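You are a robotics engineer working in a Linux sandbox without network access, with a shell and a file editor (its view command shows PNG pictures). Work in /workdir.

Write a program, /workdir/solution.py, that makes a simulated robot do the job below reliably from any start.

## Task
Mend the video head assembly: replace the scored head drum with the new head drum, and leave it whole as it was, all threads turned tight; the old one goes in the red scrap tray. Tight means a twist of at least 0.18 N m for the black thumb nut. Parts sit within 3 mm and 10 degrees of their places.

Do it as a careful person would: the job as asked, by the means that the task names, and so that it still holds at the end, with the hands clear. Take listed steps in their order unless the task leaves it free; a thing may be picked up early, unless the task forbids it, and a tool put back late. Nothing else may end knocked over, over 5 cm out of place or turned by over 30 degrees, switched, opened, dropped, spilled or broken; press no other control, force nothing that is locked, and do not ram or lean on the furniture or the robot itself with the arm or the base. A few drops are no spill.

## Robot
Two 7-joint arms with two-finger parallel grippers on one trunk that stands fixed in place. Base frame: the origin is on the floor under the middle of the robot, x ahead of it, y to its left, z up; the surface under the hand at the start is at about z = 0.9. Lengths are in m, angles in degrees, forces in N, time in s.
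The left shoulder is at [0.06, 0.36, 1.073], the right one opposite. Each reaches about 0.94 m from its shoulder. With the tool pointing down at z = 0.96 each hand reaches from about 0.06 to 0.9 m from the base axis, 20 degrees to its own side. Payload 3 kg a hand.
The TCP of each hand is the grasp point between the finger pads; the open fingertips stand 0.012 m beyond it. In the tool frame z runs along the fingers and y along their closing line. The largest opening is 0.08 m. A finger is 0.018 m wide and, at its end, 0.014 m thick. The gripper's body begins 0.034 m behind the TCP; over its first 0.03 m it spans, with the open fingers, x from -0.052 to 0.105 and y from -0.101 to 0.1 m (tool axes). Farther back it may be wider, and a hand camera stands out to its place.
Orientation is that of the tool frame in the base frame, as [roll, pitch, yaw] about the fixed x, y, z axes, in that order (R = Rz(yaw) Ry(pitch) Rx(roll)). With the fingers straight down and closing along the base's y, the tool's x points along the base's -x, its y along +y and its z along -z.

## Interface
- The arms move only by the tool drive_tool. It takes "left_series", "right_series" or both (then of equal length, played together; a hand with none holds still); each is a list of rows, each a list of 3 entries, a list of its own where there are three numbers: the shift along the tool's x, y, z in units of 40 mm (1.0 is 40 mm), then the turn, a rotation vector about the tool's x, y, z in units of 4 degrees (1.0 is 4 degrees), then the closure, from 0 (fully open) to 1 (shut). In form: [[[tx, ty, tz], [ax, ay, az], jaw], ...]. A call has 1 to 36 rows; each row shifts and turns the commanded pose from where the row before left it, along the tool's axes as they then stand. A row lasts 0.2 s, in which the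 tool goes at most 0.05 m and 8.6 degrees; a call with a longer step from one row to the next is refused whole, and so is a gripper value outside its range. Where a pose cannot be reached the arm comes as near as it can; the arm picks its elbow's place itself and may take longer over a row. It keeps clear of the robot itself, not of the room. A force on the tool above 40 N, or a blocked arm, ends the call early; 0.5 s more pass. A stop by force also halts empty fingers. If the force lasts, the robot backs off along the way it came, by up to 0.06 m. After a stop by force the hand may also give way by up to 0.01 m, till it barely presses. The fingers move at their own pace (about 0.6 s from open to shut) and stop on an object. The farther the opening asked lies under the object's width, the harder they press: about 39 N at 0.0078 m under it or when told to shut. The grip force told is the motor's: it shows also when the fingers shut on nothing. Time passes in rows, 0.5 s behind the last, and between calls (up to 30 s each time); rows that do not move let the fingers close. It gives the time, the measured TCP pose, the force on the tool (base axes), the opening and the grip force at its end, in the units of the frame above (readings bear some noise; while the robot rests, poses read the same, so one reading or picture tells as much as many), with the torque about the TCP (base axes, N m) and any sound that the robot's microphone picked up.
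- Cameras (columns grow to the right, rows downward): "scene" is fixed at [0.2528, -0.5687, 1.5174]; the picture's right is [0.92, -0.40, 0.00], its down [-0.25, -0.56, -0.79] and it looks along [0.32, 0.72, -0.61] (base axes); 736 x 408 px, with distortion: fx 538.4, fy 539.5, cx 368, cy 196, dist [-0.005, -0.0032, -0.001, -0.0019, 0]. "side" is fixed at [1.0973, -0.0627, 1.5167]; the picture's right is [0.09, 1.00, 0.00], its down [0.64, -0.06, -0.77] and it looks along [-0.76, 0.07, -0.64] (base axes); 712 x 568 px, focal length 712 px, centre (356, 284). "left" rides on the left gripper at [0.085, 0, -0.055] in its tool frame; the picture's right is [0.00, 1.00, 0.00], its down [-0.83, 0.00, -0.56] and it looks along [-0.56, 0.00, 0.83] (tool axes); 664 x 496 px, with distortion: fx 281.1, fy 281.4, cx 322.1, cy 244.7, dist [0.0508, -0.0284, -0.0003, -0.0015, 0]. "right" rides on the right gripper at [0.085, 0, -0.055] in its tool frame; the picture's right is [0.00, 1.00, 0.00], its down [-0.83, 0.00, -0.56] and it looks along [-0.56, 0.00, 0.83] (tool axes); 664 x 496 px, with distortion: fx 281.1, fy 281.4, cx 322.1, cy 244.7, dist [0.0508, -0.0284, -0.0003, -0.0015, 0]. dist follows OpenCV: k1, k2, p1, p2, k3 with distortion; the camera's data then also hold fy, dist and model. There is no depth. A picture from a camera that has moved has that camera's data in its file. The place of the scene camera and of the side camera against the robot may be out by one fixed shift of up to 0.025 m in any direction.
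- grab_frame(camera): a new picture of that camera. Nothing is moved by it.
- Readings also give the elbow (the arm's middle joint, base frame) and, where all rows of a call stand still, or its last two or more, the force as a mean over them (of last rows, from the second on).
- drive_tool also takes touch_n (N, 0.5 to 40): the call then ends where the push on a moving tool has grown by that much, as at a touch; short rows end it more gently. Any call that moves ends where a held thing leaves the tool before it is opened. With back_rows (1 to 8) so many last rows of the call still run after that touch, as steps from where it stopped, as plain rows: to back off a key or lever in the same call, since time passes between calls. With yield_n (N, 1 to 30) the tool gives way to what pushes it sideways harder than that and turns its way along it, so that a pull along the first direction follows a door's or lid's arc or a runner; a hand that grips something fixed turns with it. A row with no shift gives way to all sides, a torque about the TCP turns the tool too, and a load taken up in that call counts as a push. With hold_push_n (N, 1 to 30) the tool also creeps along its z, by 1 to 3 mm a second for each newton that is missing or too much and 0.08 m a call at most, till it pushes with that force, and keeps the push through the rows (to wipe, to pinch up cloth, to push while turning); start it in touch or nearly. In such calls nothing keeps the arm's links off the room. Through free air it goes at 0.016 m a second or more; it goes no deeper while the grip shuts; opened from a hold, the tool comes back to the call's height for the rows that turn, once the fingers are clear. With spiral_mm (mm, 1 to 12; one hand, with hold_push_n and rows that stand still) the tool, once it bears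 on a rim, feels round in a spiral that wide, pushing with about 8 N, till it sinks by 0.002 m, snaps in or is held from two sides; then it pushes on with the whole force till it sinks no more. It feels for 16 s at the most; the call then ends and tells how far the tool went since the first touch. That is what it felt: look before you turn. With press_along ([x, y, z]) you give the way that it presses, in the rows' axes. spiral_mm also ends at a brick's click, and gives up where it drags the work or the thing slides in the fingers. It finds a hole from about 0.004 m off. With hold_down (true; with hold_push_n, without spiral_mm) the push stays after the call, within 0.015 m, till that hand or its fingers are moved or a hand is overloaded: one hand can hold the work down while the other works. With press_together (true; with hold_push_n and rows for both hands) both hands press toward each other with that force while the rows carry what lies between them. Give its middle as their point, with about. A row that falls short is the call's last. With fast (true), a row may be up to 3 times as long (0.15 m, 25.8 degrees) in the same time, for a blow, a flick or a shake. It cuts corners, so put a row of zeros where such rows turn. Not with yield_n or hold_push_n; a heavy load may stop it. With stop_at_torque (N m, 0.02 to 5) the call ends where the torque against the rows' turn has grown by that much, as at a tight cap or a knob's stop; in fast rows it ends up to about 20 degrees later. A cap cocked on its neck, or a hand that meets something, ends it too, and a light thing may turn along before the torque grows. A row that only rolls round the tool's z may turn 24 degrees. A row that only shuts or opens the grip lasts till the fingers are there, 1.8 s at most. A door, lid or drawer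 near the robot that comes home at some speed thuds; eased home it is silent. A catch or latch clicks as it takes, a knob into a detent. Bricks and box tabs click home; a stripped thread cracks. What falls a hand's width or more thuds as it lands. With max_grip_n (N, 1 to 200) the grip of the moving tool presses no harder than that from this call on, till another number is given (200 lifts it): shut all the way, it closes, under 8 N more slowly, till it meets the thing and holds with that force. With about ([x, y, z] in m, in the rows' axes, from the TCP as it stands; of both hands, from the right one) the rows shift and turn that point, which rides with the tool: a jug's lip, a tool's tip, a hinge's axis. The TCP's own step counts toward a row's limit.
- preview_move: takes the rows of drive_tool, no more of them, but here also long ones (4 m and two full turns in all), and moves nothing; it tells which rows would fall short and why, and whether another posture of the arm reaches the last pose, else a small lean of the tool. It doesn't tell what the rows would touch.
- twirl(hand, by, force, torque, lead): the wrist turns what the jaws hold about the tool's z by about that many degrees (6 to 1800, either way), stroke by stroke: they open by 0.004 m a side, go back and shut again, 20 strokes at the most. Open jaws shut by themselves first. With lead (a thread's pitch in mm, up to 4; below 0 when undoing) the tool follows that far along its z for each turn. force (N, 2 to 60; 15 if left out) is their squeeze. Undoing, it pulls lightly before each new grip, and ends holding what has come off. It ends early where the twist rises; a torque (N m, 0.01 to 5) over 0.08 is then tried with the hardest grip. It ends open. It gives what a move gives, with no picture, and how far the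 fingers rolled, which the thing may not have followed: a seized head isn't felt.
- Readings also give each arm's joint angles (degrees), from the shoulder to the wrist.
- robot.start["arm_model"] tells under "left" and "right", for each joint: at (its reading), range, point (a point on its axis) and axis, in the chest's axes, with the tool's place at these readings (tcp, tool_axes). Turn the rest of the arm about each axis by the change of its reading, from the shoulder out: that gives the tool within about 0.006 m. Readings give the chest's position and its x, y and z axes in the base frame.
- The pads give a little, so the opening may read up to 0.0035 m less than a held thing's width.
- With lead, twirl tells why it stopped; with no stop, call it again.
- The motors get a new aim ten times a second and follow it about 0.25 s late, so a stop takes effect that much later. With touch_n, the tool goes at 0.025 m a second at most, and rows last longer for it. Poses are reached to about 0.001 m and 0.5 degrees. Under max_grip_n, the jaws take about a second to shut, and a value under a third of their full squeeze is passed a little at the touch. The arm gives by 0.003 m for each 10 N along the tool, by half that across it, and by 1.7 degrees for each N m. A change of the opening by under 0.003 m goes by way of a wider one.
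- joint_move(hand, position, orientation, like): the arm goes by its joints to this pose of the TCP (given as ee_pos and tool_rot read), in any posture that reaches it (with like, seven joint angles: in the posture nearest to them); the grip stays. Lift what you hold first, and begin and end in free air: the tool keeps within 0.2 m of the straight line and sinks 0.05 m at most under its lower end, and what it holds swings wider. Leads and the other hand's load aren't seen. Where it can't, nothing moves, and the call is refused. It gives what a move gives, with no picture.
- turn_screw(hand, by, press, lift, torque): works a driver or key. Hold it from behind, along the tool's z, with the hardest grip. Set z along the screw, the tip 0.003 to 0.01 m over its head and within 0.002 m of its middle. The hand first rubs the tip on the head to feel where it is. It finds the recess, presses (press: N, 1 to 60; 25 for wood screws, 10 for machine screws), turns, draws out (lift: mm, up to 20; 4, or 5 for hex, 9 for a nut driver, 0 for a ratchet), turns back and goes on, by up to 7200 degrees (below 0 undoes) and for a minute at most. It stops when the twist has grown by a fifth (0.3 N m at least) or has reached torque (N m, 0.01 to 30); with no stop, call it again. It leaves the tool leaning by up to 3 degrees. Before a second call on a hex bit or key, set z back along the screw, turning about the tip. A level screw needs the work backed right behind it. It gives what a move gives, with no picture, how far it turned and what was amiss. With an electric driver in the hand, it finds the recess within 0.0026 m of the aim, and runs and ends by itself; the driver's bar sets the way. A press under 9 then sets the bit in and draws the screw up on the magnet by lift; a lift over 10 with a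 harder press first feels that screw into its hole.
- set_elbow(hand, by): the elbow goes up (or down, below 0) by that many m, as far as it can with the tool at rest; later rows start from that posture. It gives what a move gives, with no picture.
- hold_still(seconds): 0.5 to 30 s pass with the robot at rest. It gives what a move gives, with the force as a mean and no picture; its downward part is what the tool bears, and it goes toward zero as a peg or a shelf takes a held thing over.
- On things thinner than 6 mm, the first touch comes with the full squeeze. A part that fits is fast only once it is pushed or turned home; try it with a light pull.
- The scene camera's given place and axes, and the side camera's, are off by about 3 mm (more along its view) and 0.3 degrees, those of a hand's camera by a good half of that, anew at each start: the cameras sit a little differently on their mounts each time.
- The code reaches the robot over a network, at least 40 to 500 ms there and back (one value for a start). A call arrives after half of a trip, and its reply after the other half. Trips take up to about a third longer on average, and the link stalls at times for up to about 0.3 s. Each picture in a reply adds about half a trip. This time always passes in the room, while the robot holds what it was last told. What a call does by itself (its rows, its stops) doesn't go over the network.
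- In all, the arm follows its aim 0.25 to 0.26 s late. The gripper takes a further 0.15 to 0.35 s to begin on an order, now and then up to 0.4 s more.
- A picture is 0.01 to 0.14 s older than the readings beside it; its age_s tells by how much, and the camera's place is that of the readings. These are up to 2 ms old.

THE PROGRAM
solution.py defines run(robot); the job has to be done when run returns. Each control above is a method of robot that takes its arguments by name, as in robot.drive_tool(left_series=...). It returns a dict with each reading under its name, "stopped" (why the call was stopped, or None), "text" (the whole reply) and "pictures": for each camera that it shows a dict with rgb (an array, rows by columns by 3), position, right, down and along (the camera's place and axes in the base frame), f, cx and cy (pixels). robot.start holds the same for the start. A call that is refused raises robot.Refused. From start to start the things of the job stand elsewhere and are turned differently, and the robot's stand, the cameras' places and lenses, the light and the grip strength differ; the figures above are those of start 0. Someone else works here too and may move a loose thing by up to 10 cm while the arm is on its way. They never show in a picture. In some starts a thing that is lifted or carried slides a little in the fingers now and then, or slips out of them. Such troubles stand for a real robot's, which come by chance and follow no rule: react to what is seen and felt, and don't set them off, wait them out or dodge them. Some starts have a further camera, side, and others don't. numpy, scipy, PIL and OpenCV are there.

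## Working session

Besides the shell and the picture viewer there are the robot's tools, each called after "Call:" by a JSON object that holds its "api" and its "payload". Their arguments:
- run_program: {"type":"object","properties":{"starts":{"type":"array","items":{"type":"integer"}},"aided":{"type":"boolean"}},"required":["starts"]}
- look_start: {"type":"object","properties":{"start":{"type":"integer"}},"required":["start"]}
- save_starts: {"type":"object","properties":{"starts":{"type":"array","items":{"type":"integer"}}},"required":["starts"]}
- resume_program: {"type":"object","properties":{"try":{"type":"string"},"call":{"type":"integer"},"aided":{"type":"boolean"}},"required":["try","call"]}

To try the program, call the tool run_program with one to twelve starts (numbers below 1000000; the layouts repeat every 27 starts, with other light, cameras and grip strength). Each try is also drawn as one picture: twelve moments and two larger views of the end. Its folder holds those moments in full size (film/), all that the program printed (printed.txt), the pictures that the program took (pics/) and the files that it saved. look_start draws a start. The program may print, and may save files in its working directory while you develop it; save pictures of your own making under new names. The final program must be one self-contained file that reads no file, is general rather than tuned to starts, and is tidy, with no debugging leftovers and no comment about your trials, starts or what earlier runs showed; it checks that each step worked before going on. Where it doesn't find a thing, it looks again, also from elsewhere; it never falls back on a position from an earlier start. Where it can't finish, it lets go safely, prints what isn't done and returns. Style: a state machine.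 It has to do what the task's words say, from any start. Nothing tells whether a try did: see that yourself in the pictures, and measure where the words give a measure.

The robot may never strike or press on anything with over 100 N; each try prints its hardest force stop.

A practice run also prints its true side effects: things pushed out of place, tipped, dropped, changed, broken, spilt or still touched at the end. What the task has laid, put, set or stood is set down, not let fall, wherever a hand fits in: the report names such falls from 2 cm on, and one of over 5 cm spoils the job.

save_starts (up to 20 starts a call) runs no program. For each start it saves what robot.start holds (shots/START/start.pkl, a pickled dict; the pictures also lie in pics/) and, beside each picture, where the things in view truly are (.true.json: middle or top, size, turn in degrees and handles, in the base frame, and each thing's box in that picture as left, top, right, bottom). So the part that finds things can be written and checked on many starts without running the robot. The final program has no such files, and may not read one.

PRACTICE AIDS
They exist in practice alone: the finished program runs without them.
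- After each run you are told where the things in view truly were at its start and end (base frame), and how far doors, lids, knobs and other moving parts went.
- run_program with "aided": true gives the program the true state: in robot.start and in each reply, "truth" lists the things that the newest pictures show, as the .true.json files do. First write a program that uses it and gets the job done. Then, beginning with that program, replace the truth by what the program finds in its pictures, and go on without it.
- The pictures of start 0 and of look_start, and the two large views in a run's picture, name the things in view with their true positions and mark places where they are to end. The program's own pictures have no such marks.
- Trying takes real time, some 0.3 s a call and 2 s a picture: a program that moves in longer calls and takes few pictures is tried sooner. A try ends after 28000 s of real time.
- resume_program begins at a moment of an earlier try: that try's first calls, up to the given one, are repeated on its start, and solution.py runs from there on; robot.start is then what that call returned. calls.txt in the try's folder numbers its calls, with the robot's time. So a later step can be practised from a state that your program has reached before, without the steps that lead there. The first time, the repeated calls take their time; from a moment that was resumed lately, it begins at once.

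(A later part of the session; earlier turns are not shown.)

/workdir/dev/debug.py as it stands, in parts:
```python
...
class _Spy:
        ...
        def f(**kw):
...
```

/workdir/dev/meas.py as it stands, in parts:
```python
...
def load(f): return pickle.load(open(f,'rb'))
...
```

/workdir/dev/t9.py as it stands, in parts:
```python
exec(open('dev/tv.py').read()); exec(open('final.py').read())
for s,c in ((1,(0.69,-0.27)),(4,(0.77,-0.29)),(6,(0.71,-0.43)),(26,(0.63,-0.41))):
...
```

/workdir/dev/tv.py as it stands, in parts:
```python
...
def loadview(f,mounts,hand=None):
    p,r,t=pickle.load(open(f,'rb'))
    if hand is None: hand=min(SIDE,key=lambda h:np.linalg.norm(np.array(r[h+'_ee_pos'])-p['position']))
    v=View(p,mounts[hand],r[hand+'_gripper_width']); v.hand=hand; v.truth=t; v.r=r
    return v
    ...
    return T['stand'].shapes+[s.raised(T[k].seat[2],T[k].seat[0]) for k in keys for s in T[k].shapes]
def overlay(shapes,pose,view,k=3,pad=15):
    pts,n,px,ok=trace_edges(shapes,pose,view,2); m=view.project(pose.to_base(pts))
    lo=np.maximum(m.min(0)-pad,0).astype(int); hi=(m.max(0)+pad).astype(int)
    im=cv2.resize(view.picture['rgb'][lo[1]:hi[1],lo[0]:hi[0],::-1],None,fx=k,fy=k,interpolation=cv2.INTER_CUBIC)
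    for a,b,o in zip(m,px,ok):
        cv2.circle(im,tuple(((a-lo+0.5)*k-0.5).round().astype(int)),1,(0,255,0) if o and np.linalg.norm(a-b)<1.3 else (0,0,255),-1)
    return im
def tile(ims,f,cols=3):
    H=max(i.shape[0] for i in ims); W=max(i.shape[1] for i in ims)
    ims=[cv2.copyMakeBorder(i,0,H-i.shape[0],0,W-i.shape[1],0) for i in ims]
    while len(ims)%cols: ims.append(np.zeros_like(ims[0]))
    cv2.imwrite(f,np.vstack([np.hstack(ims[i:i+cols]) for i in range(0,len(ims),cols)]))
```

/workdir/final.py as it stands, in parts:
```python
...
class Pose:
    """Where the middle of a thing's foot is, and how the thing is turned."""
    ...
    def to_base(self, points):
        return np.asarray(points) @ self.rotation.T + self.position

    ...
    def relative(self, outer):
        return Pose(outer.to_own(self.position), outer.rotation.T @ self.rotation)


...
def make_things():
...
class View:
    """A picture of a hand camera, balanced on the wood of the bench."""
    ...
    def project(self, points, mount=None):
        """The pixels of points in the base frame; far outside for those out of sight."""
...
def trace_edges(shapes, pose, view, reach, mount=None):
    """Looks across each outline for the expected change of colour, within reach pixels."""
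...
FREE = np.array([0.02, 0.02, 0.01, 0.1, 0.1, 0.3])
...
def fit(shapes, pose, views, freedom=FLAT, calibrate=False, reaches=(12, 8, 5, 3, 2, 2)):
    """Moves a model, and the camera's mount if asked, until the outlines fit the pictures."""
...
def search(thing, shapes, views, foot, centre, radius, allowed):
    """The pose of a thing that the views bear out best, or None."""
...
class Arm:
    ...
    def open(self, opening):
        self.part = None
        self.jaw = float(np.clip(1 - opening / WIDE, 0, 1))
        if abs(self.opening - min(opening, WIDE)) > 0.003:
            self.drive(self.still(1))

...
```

```bash
cd /workdir; cat > lg.py <<'E'
import sys,re
# compact log: lg.py RUN [from to] ; without a range only the summary lines
import glob
d=glob.glob(f'runs/{sys.argv[1]}')[0] if '_' in sys.argv[1] else sorted(glob.glob(f'runs/{sys.argv[1]}_*'))[0]
lo,hi=(int(sys.argv[2]),int(sys.argv[3])) if len(sys.argv)>2 else (0,-1)
n=0;t=0
for l in open(d+'/log.txt'):
    l=l.rstrip(); m=re.match(r'  (\d+) ',l)
    if m:
        n=int(m[1]); mt=re.search(r't=([\d.]+)',l); t=mt[1] if mt else t
        if lo<=n<=hi: print(l.replace(', ',',')[:260])
    elif hi<0 or lo<=n<=hi: print(l[:200]+(f'   [{n} t={t}]' if l.startswith('==') else ''))
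E
python3 lg.py 015
```

```text
== survey brush arm   [0 t=0]
== take_off brush arm   [6 t=5.7]
  GRASP left [617.9  26.6 996.5] yaw=-115 tilt=0 cost=1.56
  LOC stand 0.86/704 err=[-0.5 -2.   0. ] yaw=0.1 lean=0.0/0
  CAL 0.90 [-0.4 -0.7 -0.7] err=[ 0.2 -0.9  0. ] yaw=0.2 lean=0.0/0 edge=0.488
  GRASP left [620.8  26.6 996.5] yaw=-115 tilt=0 cost=0.66
  LOC stand 0.86/664 err=[ 0.4 -1.1  0. ] yaw=0.2 lean=0.0/0
== park brush arm   [21 t=51.0]
  SPOT left [ 540.1 -159.6  915.9] yaw=-100 tilt=-0 cost=1.39
  HOLD brush arm believed err=[ 0.1 -0.9 -0. ] yaw=0.3 lean=0.3/0 seen 0.37/105 err=[ 1.3 -0.   0.6] yaw=1.1 lean=1.2/0
  LOC brush arm 0.78/105 err=[1.3 0.9 0. ] yaw=1.6 lean=0.0/0
== take_off thumb nut   [30 t=63.9]
  GRASP left [599.1 -20.8 993.5] yaw=-85 tilt=0 cost=0.97
  LOC stand 0.94/642 err=[ 0.4 -0.6  0. ] yaw=0.0 lean=0.0/0
== park thumb nut   [46 t=268.3]
  SPOT left [652.  112.  916.1] yaw=36 tilt=0 cost=1.76
  HOLD thumb nut believed err=[-0.4  0.  -0.9] yaw=0.1 lean=0.3/1 seen 0.98/52 err=[ 0.5  0.3 -0.4] yaw=0.2 lean=1.8/1
  LOC thumb nut 1.00/52 err=[ 0.1 -1.1  0. ] yaw=0.7 lean=0.0/0
== take_off flywheel   [55 t=280.7]
  GRASP left [599.1 -20.3 981.5] yaw=25 tilt=0 cost=0.90
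  LOC stand 0.92/613 err=[ 0.3 -0.6  0. ] yaw=0.1 lean=0.0/0
== park flywheel   [65 t=296.0]
  SPOT left [716.2 -31.9 915.1] yaw=25 tilt=-0 cost=2.83
  HOLD flywheel believed err=[-0.2 -0.8 -0.1] yaw=0.1 lean=0.0/0 seen 0.93/107 err=[ 0.1 -1.1  0.9] yaw=0.1 lean=0.1/0
  LOC flywheel 0.99/107 err=[-0.6 -1.1  0. ] yaw=0.1 lean=0.0/0
== take_off scored drum   [74 t=307.3]
  GRASP right [599.1 -20.3 965.5] yaw=75 tilt=0 cost=1.52
  LOC stand 0.97/510 err=[ 0.1 -3.2  0. ] yaw=-0.3 lean=0.0/0
  CAL 0.97 [-1.3  1.9 -0.4] err=[ 0.1 -0.8  0. ] yaw=0.0 lean=0.0/0 edge=0.488
  GRASP right [598.8 -20.5 965.5] yaw=95 tilt=0 cost=0.57
  LOC stand 0.94/560 err=[-0.1 -0.9  0. ] yaw=0.0 lean=0.0/0
== scrap scored drum   [91 t=342.3]
  HOLD scored drum believed err=[ 0.7 -0.5 -0. ] yaw=0.0 lean=0.1/0 seen 1.00/146 err=[ 0.5 -1.1  0.5] yaw=0.0 lean=0.1/0
  LOC scrap tray 0.95/169 err=[0.4 0.3 0. ] yaw=0.2 lean=0.0/0
  GOAL right [ 657.5 -209.7  919.4] yaw=129 tilt=0 cost=0.01
  LOC scored drum 1.00/155 err=[0.2 0.1 0. ] yaw=-0.7 lean=0.0/0
== pick_up new drum   [101 t=355.3]
  GRASP right [555.6 145.5 915.5] yaw=130 tilt=0 cost=0.00
  LOC new drum 1.00/155 err=[-0.5  0.   0. ] yaw=-0.5 lean=0.0/0
  LOC new drum 1.00/155 err=[-1.  0.  0.] yaw=-0.7 lean=0.0/0
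== install new drum   [114 t=373.4]
  HOLD new drum believed err=[0.  1.  0.6] yaw=-1.0 lean=0.4/1 seen 1.00/147 err=[-0.5 -0.5  1. ] yaw=-1.0 lean=0.5/1
  LOC stand 0.98/367 err=[-0.4 -1.5  0. ] yaw=-0.1 lean=0.0/0
  GOAL right [598.2 -21.4 966.1] yaw=75 tilt=0 cost=0.66
  LOC stand 0.97/574 err=[-0.2 -1.3  0. ] yaw=-0.1 lean=0.0/0
  SITS new drum True 0.89/155 err=[-0.1 -0.8  0. ] yaw=-1.1 lean=0.0/0
== pick_up flywheel   [127 t=396.6]
  GRASP right [716.4 -32.1 915.5] yaw=135 tilt=0 cost=0.14
  LOC flywheel 0.87/107 err=[-0.5 -0.9  0. ] yaw=0.0 lean=0.0/0
  LOC flywheel 0.79/107 err=[-0.7 -0.8  0. ] yaw=-0.0 lean=0.0/0
== install flywheel   [140 t=412.8]
  HOLD flywheel believed err=[ 0.2 -0.8  0.5] yaw=0.2 lean=0.2/0 seen 0.93/107 err=[-0.1 -1.2  1.1] yaw=0.2 lean=0.6/0
  LOC stand 0.99/450 err=[-0.1 -1.3  0. ] yaw=-0.2 lean=0.0/0
  GOAL right [598.7 -21.4 981.2] yaw=105 tilt=0 cost=1.01
  !! install: Setback the flywheel does not go down to its seat
== install flywheel   [150 t=426.7]
  HOLD flywheel believed err=[-0.3 -0.4 -0.2] yaw=-0.2 lean=0.3/0 seen 0.93/107 err=[-0.6 -1.   0.4] yaw=-0.2 lean=0.7/0
  LOC stand 0.98/458 err=[-0.1 -1.3  0. ] yaw=-0.2 lean=0.0/0
  GOAL right [598.7 -21.4 981.2] yaw=105 tilt=0 cost=1.01
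  !! install: Setback the flywheel does not go down to its seat
== install flywheel   [161 t=440.4]
  HOLD flywheel believed err=[-0.1 -0.7  0.4] yaw=-0.2 lean=0.5/0 seen 0.93/107 err=[-0.3 -1.1  0.9] yaw=-0.2 lean=0.2/0
  LOC stand 0.99/450 err=[ 0.1 -1.4  0. ] yaw=-0.2 lean=0.0/0
  GOAL right [598.9 -21.4 981.2] yaw=105 tilt=0 cost=1.05
  LOC stand 0.91/526 err=[ 0.2 -1.   0. ] yaw=-0.1 lean=0.0/0
  SITS flywheel True 0.86/107 err=[-0.1 -1.   0.5] yaw=29.9 lean=0.0/0
== pick_up thumb nut   [171 t=453.5]
  GRASP right [651.1 110.9 915.5] yaw=106 tilt=0 cost=0.00
  LOC thumb nut 1.00/52 err=[ 0.4 -1.2  0. ] yaw=0.7 lean=0.0/0
  LOC thumb nut 1.00/49 err=[-0.2 -0.7  0. ] yaw=0.7 lean=0.0/0
== install thumb nut   [181 t=467.2]
  HOLD thumb nut believed err=[ 0.1 -0.3 -0.2] yaw=0.7 lean=0.2/0 seen 0.90/52 err=[ 0.1  0.5 -0.5] yaw=0.7 lean=1.2/0
  LOC stand 0.94/589 err=[ 0.2 -1.1  0. ] yaw=-0.1 lean=0.0/0
  GOAL right [598.9 -20.6 993.3] yaw=95 tilt=0 cost=1.09
  LOC stand 0.96/644 err=[-0.3 -1.2  0. ] yaw=-0.2 lean=0.0/0
  SITS thumb nut True 0.92/52 err=[ 0.2 -0.1 -1.2] yaw=-84.2 lean=0.0/0
== pick_up brush arm   [196 t=665.7]
  GRASP right [ 541.8 -158.9  915.5] yaw=82 tilt=0 cost=0.15
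  LOC brush arm 0.82/103 err=[ 0.5 -0.4  0. ] yaw=0.1 lean=0.0/0
  LOC brush arm 0.71/91 err=[ 0.1 -0.3  0. ] yaw=0.3 lean=0.0/0
== install brush arm   [205 t=677.7]
  HOLD brush arm believed err=[ 0.2 -0.9  0.8] yaw=0.9 lean=0.3/0 seen 0.73/103 err=[ 0.5 -0.8  0. ] yaw=0.3 lean=1.3/0
  LOC stand 0.93/520 err=[-0.1 -1.3  0. ] yaw=-0.2 lean=0.0/0
  GOAL right [620.6  25.9 996.1] yaw=64 tilt=0 cost=0.66
  LOC stand 0.90/659 err=[-0.1 -1.   0. ] yaw=-0.2 lean=0.0/0
  SITS brush arm True 0.67/103 err=[-0.6 -1.4  1. ] yaw=0.3 lean=0.0/0
== inspect   [217 t=694.4]
cpu 34.33109236
```

```bash
cd /workdir; python3 lg.py 015 114 170 | cut -c1-250
```

```text
  114 t=373.4 drive right=4 p=[0.5528,0.1448,0.9605] r=[179.9,0.0,-43.6] F=[-0.4,-0.6,-1.9] w=0.0553
== install new drum   [114 t=373.4]
  115 t=374.4 drive right=1 p=[0.5536,0.1454,0.9669] r=[179.9,0.0,-43.6] F=[-0.5,0.5,-1.3] w=0.0553
  116 t=377.1 drive right=10 p=[0.5969,-0.0212,1.0367] r=[180.0,0.3,-104.9] F=[-0.3,0.3,-1.0] w=0.0553
  117 look right
  HOLD new drum believed err=[0.  1.  0.6] yaw=-1.0 lean=0.4/1 seen 1.00/147 err=[-0.5 -0.5  1. ] yaw=-1.0 lean=0.5/1
  LOC stand 0.98/367 err=[-0.4 -1.5  0. ] yaw=-0.1 lean=0.0/0
  GOAL right [598.2 -21.4 966.1] yaw=75 tilt=0 cost=0.66
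  118 t=378.6 drive right=2 p=[0.5993,-0.0205,1.0112] r=[-179.9,0.3,-104.7] F=[0.1,0.1,-0.3] w=0.0553
  119 t=379.5 drive right=1 p=[0.5981,-0.0221,1.012] r=[-180.0,0.3,-105.2] F=[1.1,-1.1,-1.2] w=0.0553
  120 t=380.4 drive right=1 p=[0.5986,-0.0211,1.0125] r=[-180.0,0.2,-105.2] F=[-0.6,-0.3,-0.8] w=0.0553
  121 t=381.2 drive right=1 p=[0.5985,-0.021,1.013] r=[179.9,-0.3,-104.7] F=[0.0,-0.1,-1.6] w=0.0553
  122 t=383.1 drive right=6 touch=3 p=[0.5983,-0.0214,1.0078] r=[180.0,-0.2,-104.8] F=[0.6,0.9,1.5] w=0.0553 stopped in row 6 (right hand): the force on the tool changed by as much as was asked; the commanded pose now lies on the row's line,as far
  123 t=391.2 drive right=10 hold_=5 spira=4 p=[0.599,-0.0202,0.966] r=[-179.4,-0.1,-104.7] F=[-0.6,0.1,0.2] w=0.0553 the right tool went since the first touch: [0.0004,0.0001,-0.0256] | stopped in row 10 (right hand): it sank and bears again,or is h
  124 t=393.0 drive right=6 hold_=5 p=[0.599,-0.0202,0.9659] r=[-179.4,-0.2,-104.7] F=[-1.2,-1.0,3.7] w=0.0553
  125 t=394.7 drive right=1 p=[0.599,-0.0202,0.9659] r=[-179.4,-0.2,-104.7] F=[0.1,0.5,1.7] w=0.0662
  126 t=396.6 drive right=6 p=[0.5999,-0.0205,1.0321] r=[-179.9,-0.1,-104.8] F=[0.0,-0.3,0.3] w=0.0662
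  127 look right
  LOC stand 0.97/574 err=[-0.2 -1.3  0. ] yaw=-0.1 lean=0.0/0
  SITS new drum True 0.89/155 err=[-0.1 -0.8  0. ] yaw=-1.1 lean=0.0/0
== pick_up flywheel   [127 t=396.6]
  GRASP right [716.4 -32.1 915.5] yaw=135 tilt=0 cost=0.14
  128 t=398.8 drive right=1 p=[0.5997,-0.0204,1.032] r=[-179.9,-0.1,-104.7] F=[-0.1,-0.3,-0.3] w=0.0593
  129 t=401.2 drive right=8 p=[0.7176,-0.0324,0.983] r=[179.8,0.1,-44.8] F=[-0.1,0.0,0.2] w=0.0593
  130 t=402.3 drive right=2 p=[0.7153,-0.0314,0.9618] r=[179.9,0.1,-44.9] F=[-0.1,-0.7,-0.2] w=0.0593
  131 look right
  LOC flywheel 0.87/107 err=[-0.5 -0.9  0. ] yaw=0.0 lean=0.0/0
  132 t=403.6 drive right=1 p=[0.7161,-0.0314,0.9498] r=[-179.9,-0.4,-44.9] F=[0.1,0.5,0.4] w=0.0593
  133 t=405.6 drive right=7 touch=5 p=[0.7165,-0.0333,0.9159] r=[179.9,0.1,-45.0] F=[-0.7,-0.9,0.1] w=0.0593
  134 look right
  LOC flywheel 0.79/107 err=[-0.7 -0.8  0. ] yaw=-0.0 lean=0.0/0
  135 t=406.9 drive right=1 p=[0.7158,-0.032,0.915] r=[179.9,0.1,-44.9] F=[0.1,0.5,0.2] w=0.0593
  136 t=407.8 drive right=1 p=[0.7172,-0.0313,0.9147] r=[179.9,0.1,-44.9] F=[0.8,0.7,0.0] w=0.0593
  137 t=408.8 drive right=1 p=[0.7158,-0.0313,0.9164] r=[-179.7,-0.1,-45.0] F=[0.2,0.4,-0.5] w=0.0593
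  138 t=409.6 drive right=1 p=[0.7166,-0.0317,0.9151] r=[-179.7,-0.1,-45.0] F=[-0.2,1.0,0.2] w=0.0593
  139 t=411.3 drive right=1 max_g=30 p=[0.7168,-0.0318,0.9152] r=[-179.8,0.3,-45.0] F=[-1.1,-0.2,-0.6] w=0.0417
  140 t=412.8 drive right=4 p=[0.7171,-0.0323,0.9608] r=[179.6,0.2,-45.0] F=[-0.7,0.0,-1.6] w=0.0417
== install flywheel   [140 t=412.8]
  141 t=413.7 drive right=1 p=[0.7167,-0.0312,0.9856] r=[-179.8,-0.1,-45.0] F=[-0.2,0.3,-2.8] w=0.0417
  142 t=415.6 drive right=6 p=[0.5983,-0.0211,1.0367] r=[-179.9,0.5,-74.8] F=[0.3,0.5,-1.2] w=0.0417
  143 look right
  HOLD flywheel believed err=[ 0.2 -0.8  0.5] yaw=0.2 lean=0.2/0 seen 0.93/107 err=[-0.1 -1.2  1.1] yaw=0.2 lean=0.6/0
  LOC stand 0.99/450 err=[-0.1 -1.3  0. ] yaw=-0.2 lean=0.0/0
  GOAL right [598.7 -21.4 981.2] yaw=105 tilt=0 cost=1.01
  144 t=417.2 drive right=2 p=[0.5983,-0.0209,1.0116] r=[179.8,0.1,-75.2] F=[0.0,1.0,-0.5] w=0.0417
  145 t=418.2 drive right=1 p=[0.5982,-0.0225,1.0107] r=[-179.9,0.5,-75.3] F=[0.2,-0.4,-0.6] w=0.0417
  146 t=419.0 drive right=1 p=[0.5987,-0.0215,1.0114] r=[-179.9,0.5,-75.2] F=[0.4,0.1,-0.7] w=0.0417
  147 t=421.3 drive right=6 touch=3 p=[0.5993,-0.0213,0.9999] r=[179.8,0.2,-75.2] F=[0.3,1.5,-1.4] w=0.0417 stopped in row 6 (right hand): the force on the tool changed by as much as was asked; the commanded pose now lies on the row's line,as far
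  148 t=422.6 drive right=7 touch=4 p=[0.5991,-0.0214,0.9975] r=[179.8,0.3,-75.1] F=[0.5,3.6,-1.2] w=0.0417 stopped in row 3 (right hand): the force on the tool changed by as much as was asked; the commanded pose now lies on the row's line,as far
  149 t=424.4 drive right=6 hold_=5 p=[0.5991,-0.0213,0.991] r=[179.9,0.3,-75.1] F=[-1.3,4.1,0.7] w=0.0417
  150 t=426.7 drive right=8 p=[0.5994,-0.023,1.0178] r=[179.8,0.2,-75.2] F=[0.5,-0.5,-0.7] w=0.0417
  !! install: Setback the flywheel does not go down to its seat
== install flywheel   [150 t=426.7]
  151 t=427.6 drive right=1 p=[0.5984,-0.0231,1.0377] r=[-179.5,0.2,-75.2] F=[0.7,0.5,-1.7] w=0.0417
  152 t=428.5 drive right=1 p=[0.5988,-0.0208,1.038] r=[-179.9,0.6,-75.2] F=[-0.1,-0.1,-1.2] w=0.0417
  153 look right
  HOLD flywheel believed err=[-0.3 -0.4 -0.2] yaw=-0.2 lean=0.3/0 seen 0.93/107 err=[-0.6 -1.   0.4] yaw=-0.2 lean=0.7/0
  LOC stand 0.98/458 err=[-0.1 -1.3  0. ] yaw=-0.2 lean=0.0/0
  GOAL right [598.7 -21.4 981.2] yaw=105 tilt=0 cost=1.01
  154 t=430.2 drive right=2 p=[0.5996,-0.0218,1.0103] r=[179.8,0.2,-75.2] F=[-0.2,0.3,-1.0] w=0.0417
  155 t=431.1 drive right=1 p=[0.5979,-0.0217,1.0112] r=[179.8,0.2,-75.2] F=[1.3,0.5,-1.2] w=0.0417
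  156 t=431.9 drive right=1 p=[0.5987,-0.0219,1.0107] r=[179.8,0.2,-75.2] F=[-0.4,0.5,-0.8] w=0.0417
  157 t=432.8 drive right=1 p=[0.5991,-0.0211,1.0116] r=[-179.5,0.3,-75.2] F=[0.6,0.0,-1.3] w=0.0417
  158 t=434.7 drive right=6 touch=3 p=[0.5996,-0.0208,1.0034] r=[-179.9,0.6,-75.2] F=[-0.3,-0.4,-0.8] w=0.0417 stopped in row 6 (right hand): the force on the tool changed by as much as was asked; the commanded pose now lies on the row's line,as far
  159 t=436.3 drive right=9 touch=4 p=[0.5996,-0.021,0.9974] r=[179.7,0.2,-75.2] F=[-2.2,1.2,-2.7] w=0.0417 stopped in row 4 (right hand): the force on the tool changed by as much as was asked; the commanded pose now lies on the row's line,as far
  160 t=438.1 drive right=6 hold_=5 p=[0.5994,-0.021,0.9909] r=[179.7,0.2,-75.2] F=[-2.9,0.1,2.3] w=0.0417
  161 t=440.4 drive right=8 p=[0.5999,-0.0218,1.0172] r=[-180.0,0.5,-75.2] F=[-0.4,-0.6,-1.3] w=0.0417
  !! install: Setback the flywheel does not go down to its seat
== install flywheel   [161 t=440.4]
  162 t=441.4 drive right=1 p=[0.5995,-0.0229,1.0378] r=[-180.0,0.6,-75.2] F=[-0.3,-0.4,-1.4] w=0.0417
  163 t=442.2 drive right=1 p=[0.5989,-0.0209,1.0376] r=[-179.9,-0.2,-75.2] F=[-0.3,0.3,-1.8] w=0.0417
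  164 look right
  HOLD flywheel believed err=[-0.1 -0.7  0.4] yaw=-0.2 lean=0.5/0 seen 0.93/107 err=[-0.3 -1.1  0.9] yaw=-0.2 lean=0.2/0
  LOC stand 0.99/450 err=[ 0.1 -1.4  0. ] yaw=-0.2 lean=0.0/0
  GOAL right [598.9 -21.4 981.2] yaw=105 tilt=0 cost=1.05
  165 t=443.9 drive right=2 p=[0.5993,-0.0217,1.0109] r=[179.9,0.5,-75.2] F=[0.3,0.1,-1.1] w=0.0417
  166 t=446.0 drive right=5 touch=3 p=[0.5993,-0.0204,1.0011] r=[179.9,0.5,-75.2] F=[0.4,-0.7,-0.7] w=0.0417 stopped in row 5 (right hand): the force on the tool changed by as much as was asked; the commanded pose now lies on the row's line,as far
  167 t=448.3 drive right=8 touch=4 p=[0.5992,-0.0205,0.9849] r=[179.9,0.5,-75.2] F=[-1.3,-3.2,-0.9] w=0.0417 stopped in row 8 (right hand): the force on the tool changed by as much as was asked; the commanded pose now lies on the row's line,as far
  168 t=450.1 drive right=6 hold_=5 p=[0.5992,-0.0203,0.9813] r=[180.0,0.4,-75.2] F=[-3.0,-3.8,2.8] w=0.0417
  169 t=451.8 drive right=1 p=[0.5991,-0.0203,0.9814] r=[179.9,0.5,-75.2] F=[0.1,0.2,0.9] w=0.0534
  170 t=453.5 drive right=5 p=[0.5992,-0.0194,1.0341] r=[180.0,0.5,-75.2] F=[1.0,-0.1,-0.6] w=0.0534
```

```bash
cd /workdir; grep twirl runs/015_start0/log.txt | cut -c1-420; python3 lg.py 015 21 30 | cut -c1-200;  python3 lg.py 015 96 100 | cut -c1-200; python3 lg.py 015 186 190 | cut -c1-250; python3 lg.py 015 209 219 | cut -c1-250
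```

```text
  42 t=144.4 twirl by=-1080 lead=-1.25 force=20 p=[0.5989, -0.0198, 0.9965] r=[-179.5, 0.5, -115.0] F=[0.0, 0.0, -1.4] w=0.0389 fingers rolled: -870.0 | strokes: 6
  43 t=219.9 twirl by=-1080 lead=-1.25 force=20 p=[0.5988, -0.0204, 0.9998] r=[179.7, 0.8, -114.4] F=[0.2, -0.3, 0.6] w=0.0389 fingers rolled: -900.0 | strokes: 6
  44 t=265.4 twirl by=-1080 lead=-1.25 force=20 p=[0.5993, -0.0201, 1.0061] r=[179.3, 0.5, -114.2] F=[-0.4, -0.1, -1.4] w=0.0247 fingers rolled: -540.0 | strokes: 4 | stopped: it has come off its thread and is still held
  192 t=551.8 twirl by=1080 lead=1.25 force=20 torqu=0.3 p=[0.5984, -0.0197, 0.9976] r=[179.5, -0.2, 114.0] F=[0.6, -0.4, -0.4] w=0.04 fingers rolled: 1060.0 | strokes: 7
  193 t=614.7 twirl by=1080 lead=1.25 force=20 torqu=0.3 p=[0.5986, -0.0198, 0.9938] r=[179.6, 0.5, 113.1] F=[0.0, 0.1, 0.7] w=0.039 fingers rolled: 900.0 | strokes: 6
  194 t=663.7 twirl by=1080 lead=1.25 force=20 torqu=0.3 p=[0.5986, -0.0204, 0.993] r=[-179.4, 0.1, -133.2] F=[0.6, 0.6, 0.1] w=0.0392 fingers rolled: 426.0 | strokes: 5 | stopped: the twist at the wrist rose to the torque asked for
  21 t=51.0 drive left_=6 touch=15 p=[0.6214,0.0278,1.0203] r=[-179.9,-0.2,65.4] F=[1.3,-0.2,-0.1] w=0.0197 heard: pop
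== park brush arm   [21 t=51.0]
  SPOT left [ 540.1 -159.6  915.9] yaw=-100 tilt=-0 cost=1.39
  22 t=52.2 drive left_=1 p=[0.6213,0.0276,1.0239] r=[-179.9,-0.2,65.4] F=[-0.4,-0.4,-0.5] w=0.0197
  23 t=55.2 drive left_=12 p=[0.5379,-0.1596,0.9663] r=[179.9,-0.1,80.1] F=[-1.0,0.5,0.1] w=0.0197
  24 t=56.1 drive left_=1 p=[0.5411,-0.1603,0.9618] r=[179.9,0.0,80.5] F=[-0.4,0.3,-1.4] w=0.0197
  25 look left
  HOLD brush arm believed err=[ 0.1 -0.9 -0. ] yaw=0.3 lean=0.3/0 seen 0.37/105 err=[ 1.3 -0.   0.6] yaw=1.1 lean=1.2/0
  26 t=59.1 drive left_=8 touch=4 p=[0.5411,-0.1591,0.9227] r=[179.9,-0.1,80.6] F=[-0.4,-0.2,-0.3] w=0.0197
  27 t=61.1 drive left_=8 touch=3 p=[0.5401,-0.1594,0.9155] r=[179.9,-0.1,80.6] F=[0.2,0.3,0.1] w=0.0197 stopped in row 7 (left hand): the force on the tool changed by as much as was asked; the comman
  28 t=62.4 drive left_=1 p=[0.541,-0.1598,0.9154] r=[179.9,-0.1,80.6] F=[0.2,0.1,0.2] w=0.0317
  29 t=63.9 drive left_=4 p=[0.5422,-0.1598,0.9589] r=[-179.6,-0.1,80.6] F=[-0.3,0.1,0.5] w=0.0317
  30 look left
  LOC brush arm 0.78/105 err=[1.3 0.9 0. ] yaw=1.6 lean=0.0/0
== take_off thumb nut   [30 t=63.9]
  GRASP left [599.1 -20.8 993.5] yaw=-85 tilt=0 cost=0.97
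  96 t=348.4 drive right=1 p=[0.6572,-0.2102,0.9632] r=[180.0,0.4,-50.5] F=[0.4,0.9,-1.0] w=0.0539
  97 t=350.7 drive right=8 touch=4 p=[0.6559,-0.2091,0.9262] r=[180.0,0.4,-50.5] F=[1.0,-0.4,-0.4] w=0.0539
  98 t=352.6 drive right=8 touch=3 p=[0.6581,-0.2098,0.9195] r=[-180.0,0.3,-50.4] F=[0.4,-0.6,-0.5] w=0.0539 stopped in row 6 (right hand): the force on the tool changed by as much as was asked; the c
  99 t=353.9 drive right=1 p=[0.6582,-0.209,0.9196] r=[179.5,0.1,-50.5] F=[1.3,0.2,0.6] w=0.0661
  100 t=355.3 drive right=4 p=[0.6561,-0.2098,0.9635] r=[180.0,0.3,-50.5] F=[1.0,-0.6,-1.0] w=0.0661
  186 t=473.0 drive right=1 p=[0.6,-0.0206,1.0111] r=[179.9,0.1,-85.3] F=[-0.4,-0.1,-1.0] w=0.0251
  187 t=473.9 drive right=1 p=[0.5989,-0.0202,1.0119] r=[179.9,0.1,-85.3] F=[-0.1,0.2,-0.8] w=0.0251
  188 t=474.8 drive right=1 p=[0.5989,-0.0201,1.0119] r=[-179.8,0.6,-84.8] F=[-0.2,0.0,0.7] w=0.0251
  189 t=476.5 drive right=6 touch=3 p=[0.5994,-0.0204,1.0058] r=[179.7,0.8,-84.8] F=[-0.2,0.1,-0.9] w=0.0251 stopped in row 6 (right hand): the force on the tool changed by as much as was asked; the commanded pose now lies on the row's line,as far
  190 t=485.5 drive right=10 hold_=5 spira=4 p=[0.5987,-0.02,1.0007] r=[179.7,0.6,-85.7] F=[0.5,1.2,-0.6] w=0.0251 the right tool went since the first touch: [0.0,0.0,-0.0001] | stopped in row 10 (right hand): it sank and bears again,or is held from 
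  209 t=683.6 drive right=1 p=[0.6211,0.0255,1.0101] r=[179.9,0.4,-115.9] F=[0.8,0.2,-0.1] w=0.0199
  210 t=684.5 drive right=1 p=[0.6212,0.0256,1.0115] r=[179.9,0.4,-115.9] F=[-0.3,0.0,-0.3] w=0.0199
  211 t=685.6 drive right=1 p=[0.6216,0.0266,1.0117] r=[-180.0,-0.1,-115.4] F=[-1.0,-0.1,0.1] w=0.0199
  212 t=687.8 drive right=6 touch=3 p=[0.62,0.0263,1.0018] r=[-180.0,-0.1,-115.4] F=[0.1,0.5,0.2] w=0.0199 stopped in row 6 (right hand): the force on the tool changed by as much as was asked; the commanded pose now lies on the row's line,as far
  213 t=689.1 drive right=3 touch=4 p=[0.6205,0.0264,0.9964] r=[179.8,-0.1,-115.4] F=[-1.5,-0.3,2.7] w=0.0199 heard: snap
  214 t=690.9 drive right=6 hold_=10 p=[0.6205,0.0264,0.9964] r=[179.9,0.0,-115.4] F=[-1.7,-1.9,9.3] w=0.0199
  215 t=692.9 drive right=1 p=[0.6205,0.0264,0.9964] r=[179.9,-0.1,-115.4] F=[0.4,0.5,0.6] w=0.0315
  216 t=694.4 drive right=4 p=[0.6214,0.0259,1.0299] r=[179.9,0.0,-115.4] F=[-0.1,0.9,-0.3] w=0.0315
  217 look right
  LOC stand 0.90/659 err=[-0.1 -1.   0. ] yaw=-0.2 lean=0.0/0
  SITS brush arm True 0.67/103 err=[-0.6 -1.4  1. ] yaw=0.3 lean=0.0/0
== inspect   [217 t=694.4]
  218 t=695.9 drive right=2 p=[0.6219,0.0258,1.0684] r=[-179.7,-0.1,-115.4] F=[0.0,0.4,0.9] w=0.0315
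  219 t=700.2 drive right=14 p=[0.4183,-0.4495,1.1994] r=[179.9,0.2,-179.8] F=[0.0,0.0,0.5] w=0.0315
cpu 34.33109236
```

View /workdir/runs/015_start0/film.png

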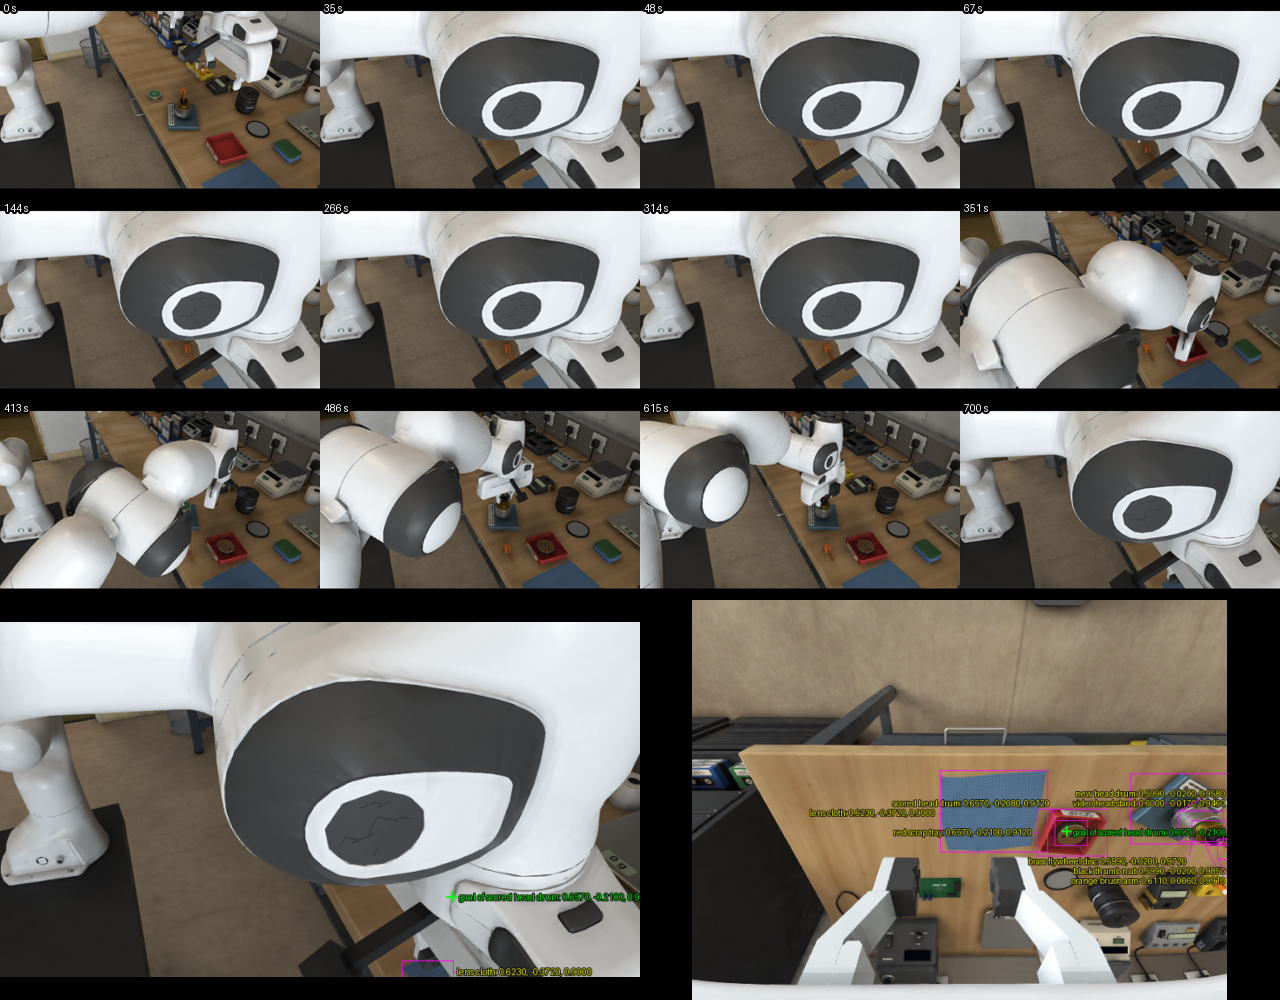

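```bash
cd /workdir; cat > dev/kv.py <<'E'
import pickle,time,sys,glob,copy
exec(open('final.py').read())
np.set_printoptions(precision=1,suppress=True,linewidth=200)
src=open('dev/tv.py').read(); exec(src[src.index('def overlay'):])
KEY={'stand':'stand','scrap tray':'tray','new drum':'new','scored drum':'old','flywheel':'flywheel','thumb nut':'nut','brush arm':'brush'}
def kload(run,n):
    d=sorted(glob.glob(f'runs/{run}*'))[0]; f=glob.glob(f'{d}/k_{n:03d}?.pkl')[0]
    p,r,t,m,th=pickle.load(open(f,'rb')); p['rgb']=cv2.imdecode(p['rgb'],1); h='left' if f[-5]=='l' else 'right'
    v=View(p,m,r[h+'_gripper_width']); v.hand=h; v.r=r; v.truth=t; T=make_things()
    for k,(place,pose) in th.items():
        T[KEY[k]].place=place; T[KEY[k]].pose=pose and Pose(*pose)
    v.T=T; v.tool=Arm(None,h,r).pose
    return v
def kall(run):
    d=sorted(glob.glob(f'runs/{run}*'))[0]
    return sorted(int(f[-8:-5]) for f in glob.glob(f'{d}/k_*.pkl'))
def raw(run,ns,f='v/a.png',k=0.6,cols=3):
    tile([cv2.putText(cv2.resize(kload(run,n).picture['rgb'][...,::-1],None,fx=k,fy=k,interpolation=cv2.INTER_AREA),str(n),(5,18),0,0.6,(0,255,255),2) for n in ns],f,cols)
E
cat > dev/t10.py <<'E'
exec(open('dev/kv.py').read())
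ims=[]
for n in kall('015'):
    v=kload('015',n); held=[t for t in v.T.values() if t.place=='hand']
    if not held: continue
    p=held[0]; m=fit(p.shapes,p.pose,[v],FREE); a=m.pose.relative(v.tool); b=p.pose.relative(v.tool)
    print(n,p.name,round(m.share,2),m.shown,(a.position-b.position)*1000,Rotation.from_matrix(a.rotation@b.rotation.T).as_rotvec(degrees=True))
    if n not in (153,164): ims.append(cv2.resize(v.picture['rgb'][120:470,180:470,::-1],None,fx=1.3,fy=1.3)); 
    if n not in (153,164):
        pts,_,px,ok=trace_edges(p.shapes,m.pose,v,2)
        for q,o in zip(v.project(m.pose.to_base(pts)),ok): cv2.circle(ims[-1],tuple(((q-[180,120])*1.3).round().astype(int)),1,(0,255,0) if o else (0,0,255),-1)
tile(ims,'v/a.png',4)
E
python3 dev/t10.py; python3 - <<'E'
import json,glob,numpy as np
P=np.array([json.load(open(f))['position'] for f in glob.glob('/workdir/shots/*/pics/*scene.json')]); print(P.min(0),P.max(0))
E
```

```text
25 brush arm 0.0 57 [0. 0. 0.] [0. 0. 0.]
50 thumb nut 0.0 19 [0. 0. 0.] [0. 0. 0.]
69 flywheel 0.93 75 [-0.1 -0.3 -1. ] [ 0.   0.1 -0. ]
95 scored drum 1.0 111 [ 0.5  0.5 -0.5] [ 0.2  0.1 -0. ]
117 new drum 1.0 113 [ 1.9  0.1 -0.6] [-0.1  0.3 -0. ]
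143 flywheel 0.92 80 [ 0.7  0.5 -1. ] [-0.   0.1 -0. ]
153 flywheel 0.94 80 [ 0.8  0.5 -0.9] [ 0.1 -0.  -0. ]
164 flywheel 0.95 80 [ 0.7  0.3 -0.8] [ 0.1 -0.1 -0. ]
184 thumb nut 0.62 25 [-0.3  0.1 -0.1] [-0.6 -0.5 -0. ]
207 brush arm 0.73 67 [-0.7 -0.6  0.5] [ 0.5 -1.5  0.7]
[ 0.1248 -0.708   1.4395] [1.211  0.8628 1.9723]
```

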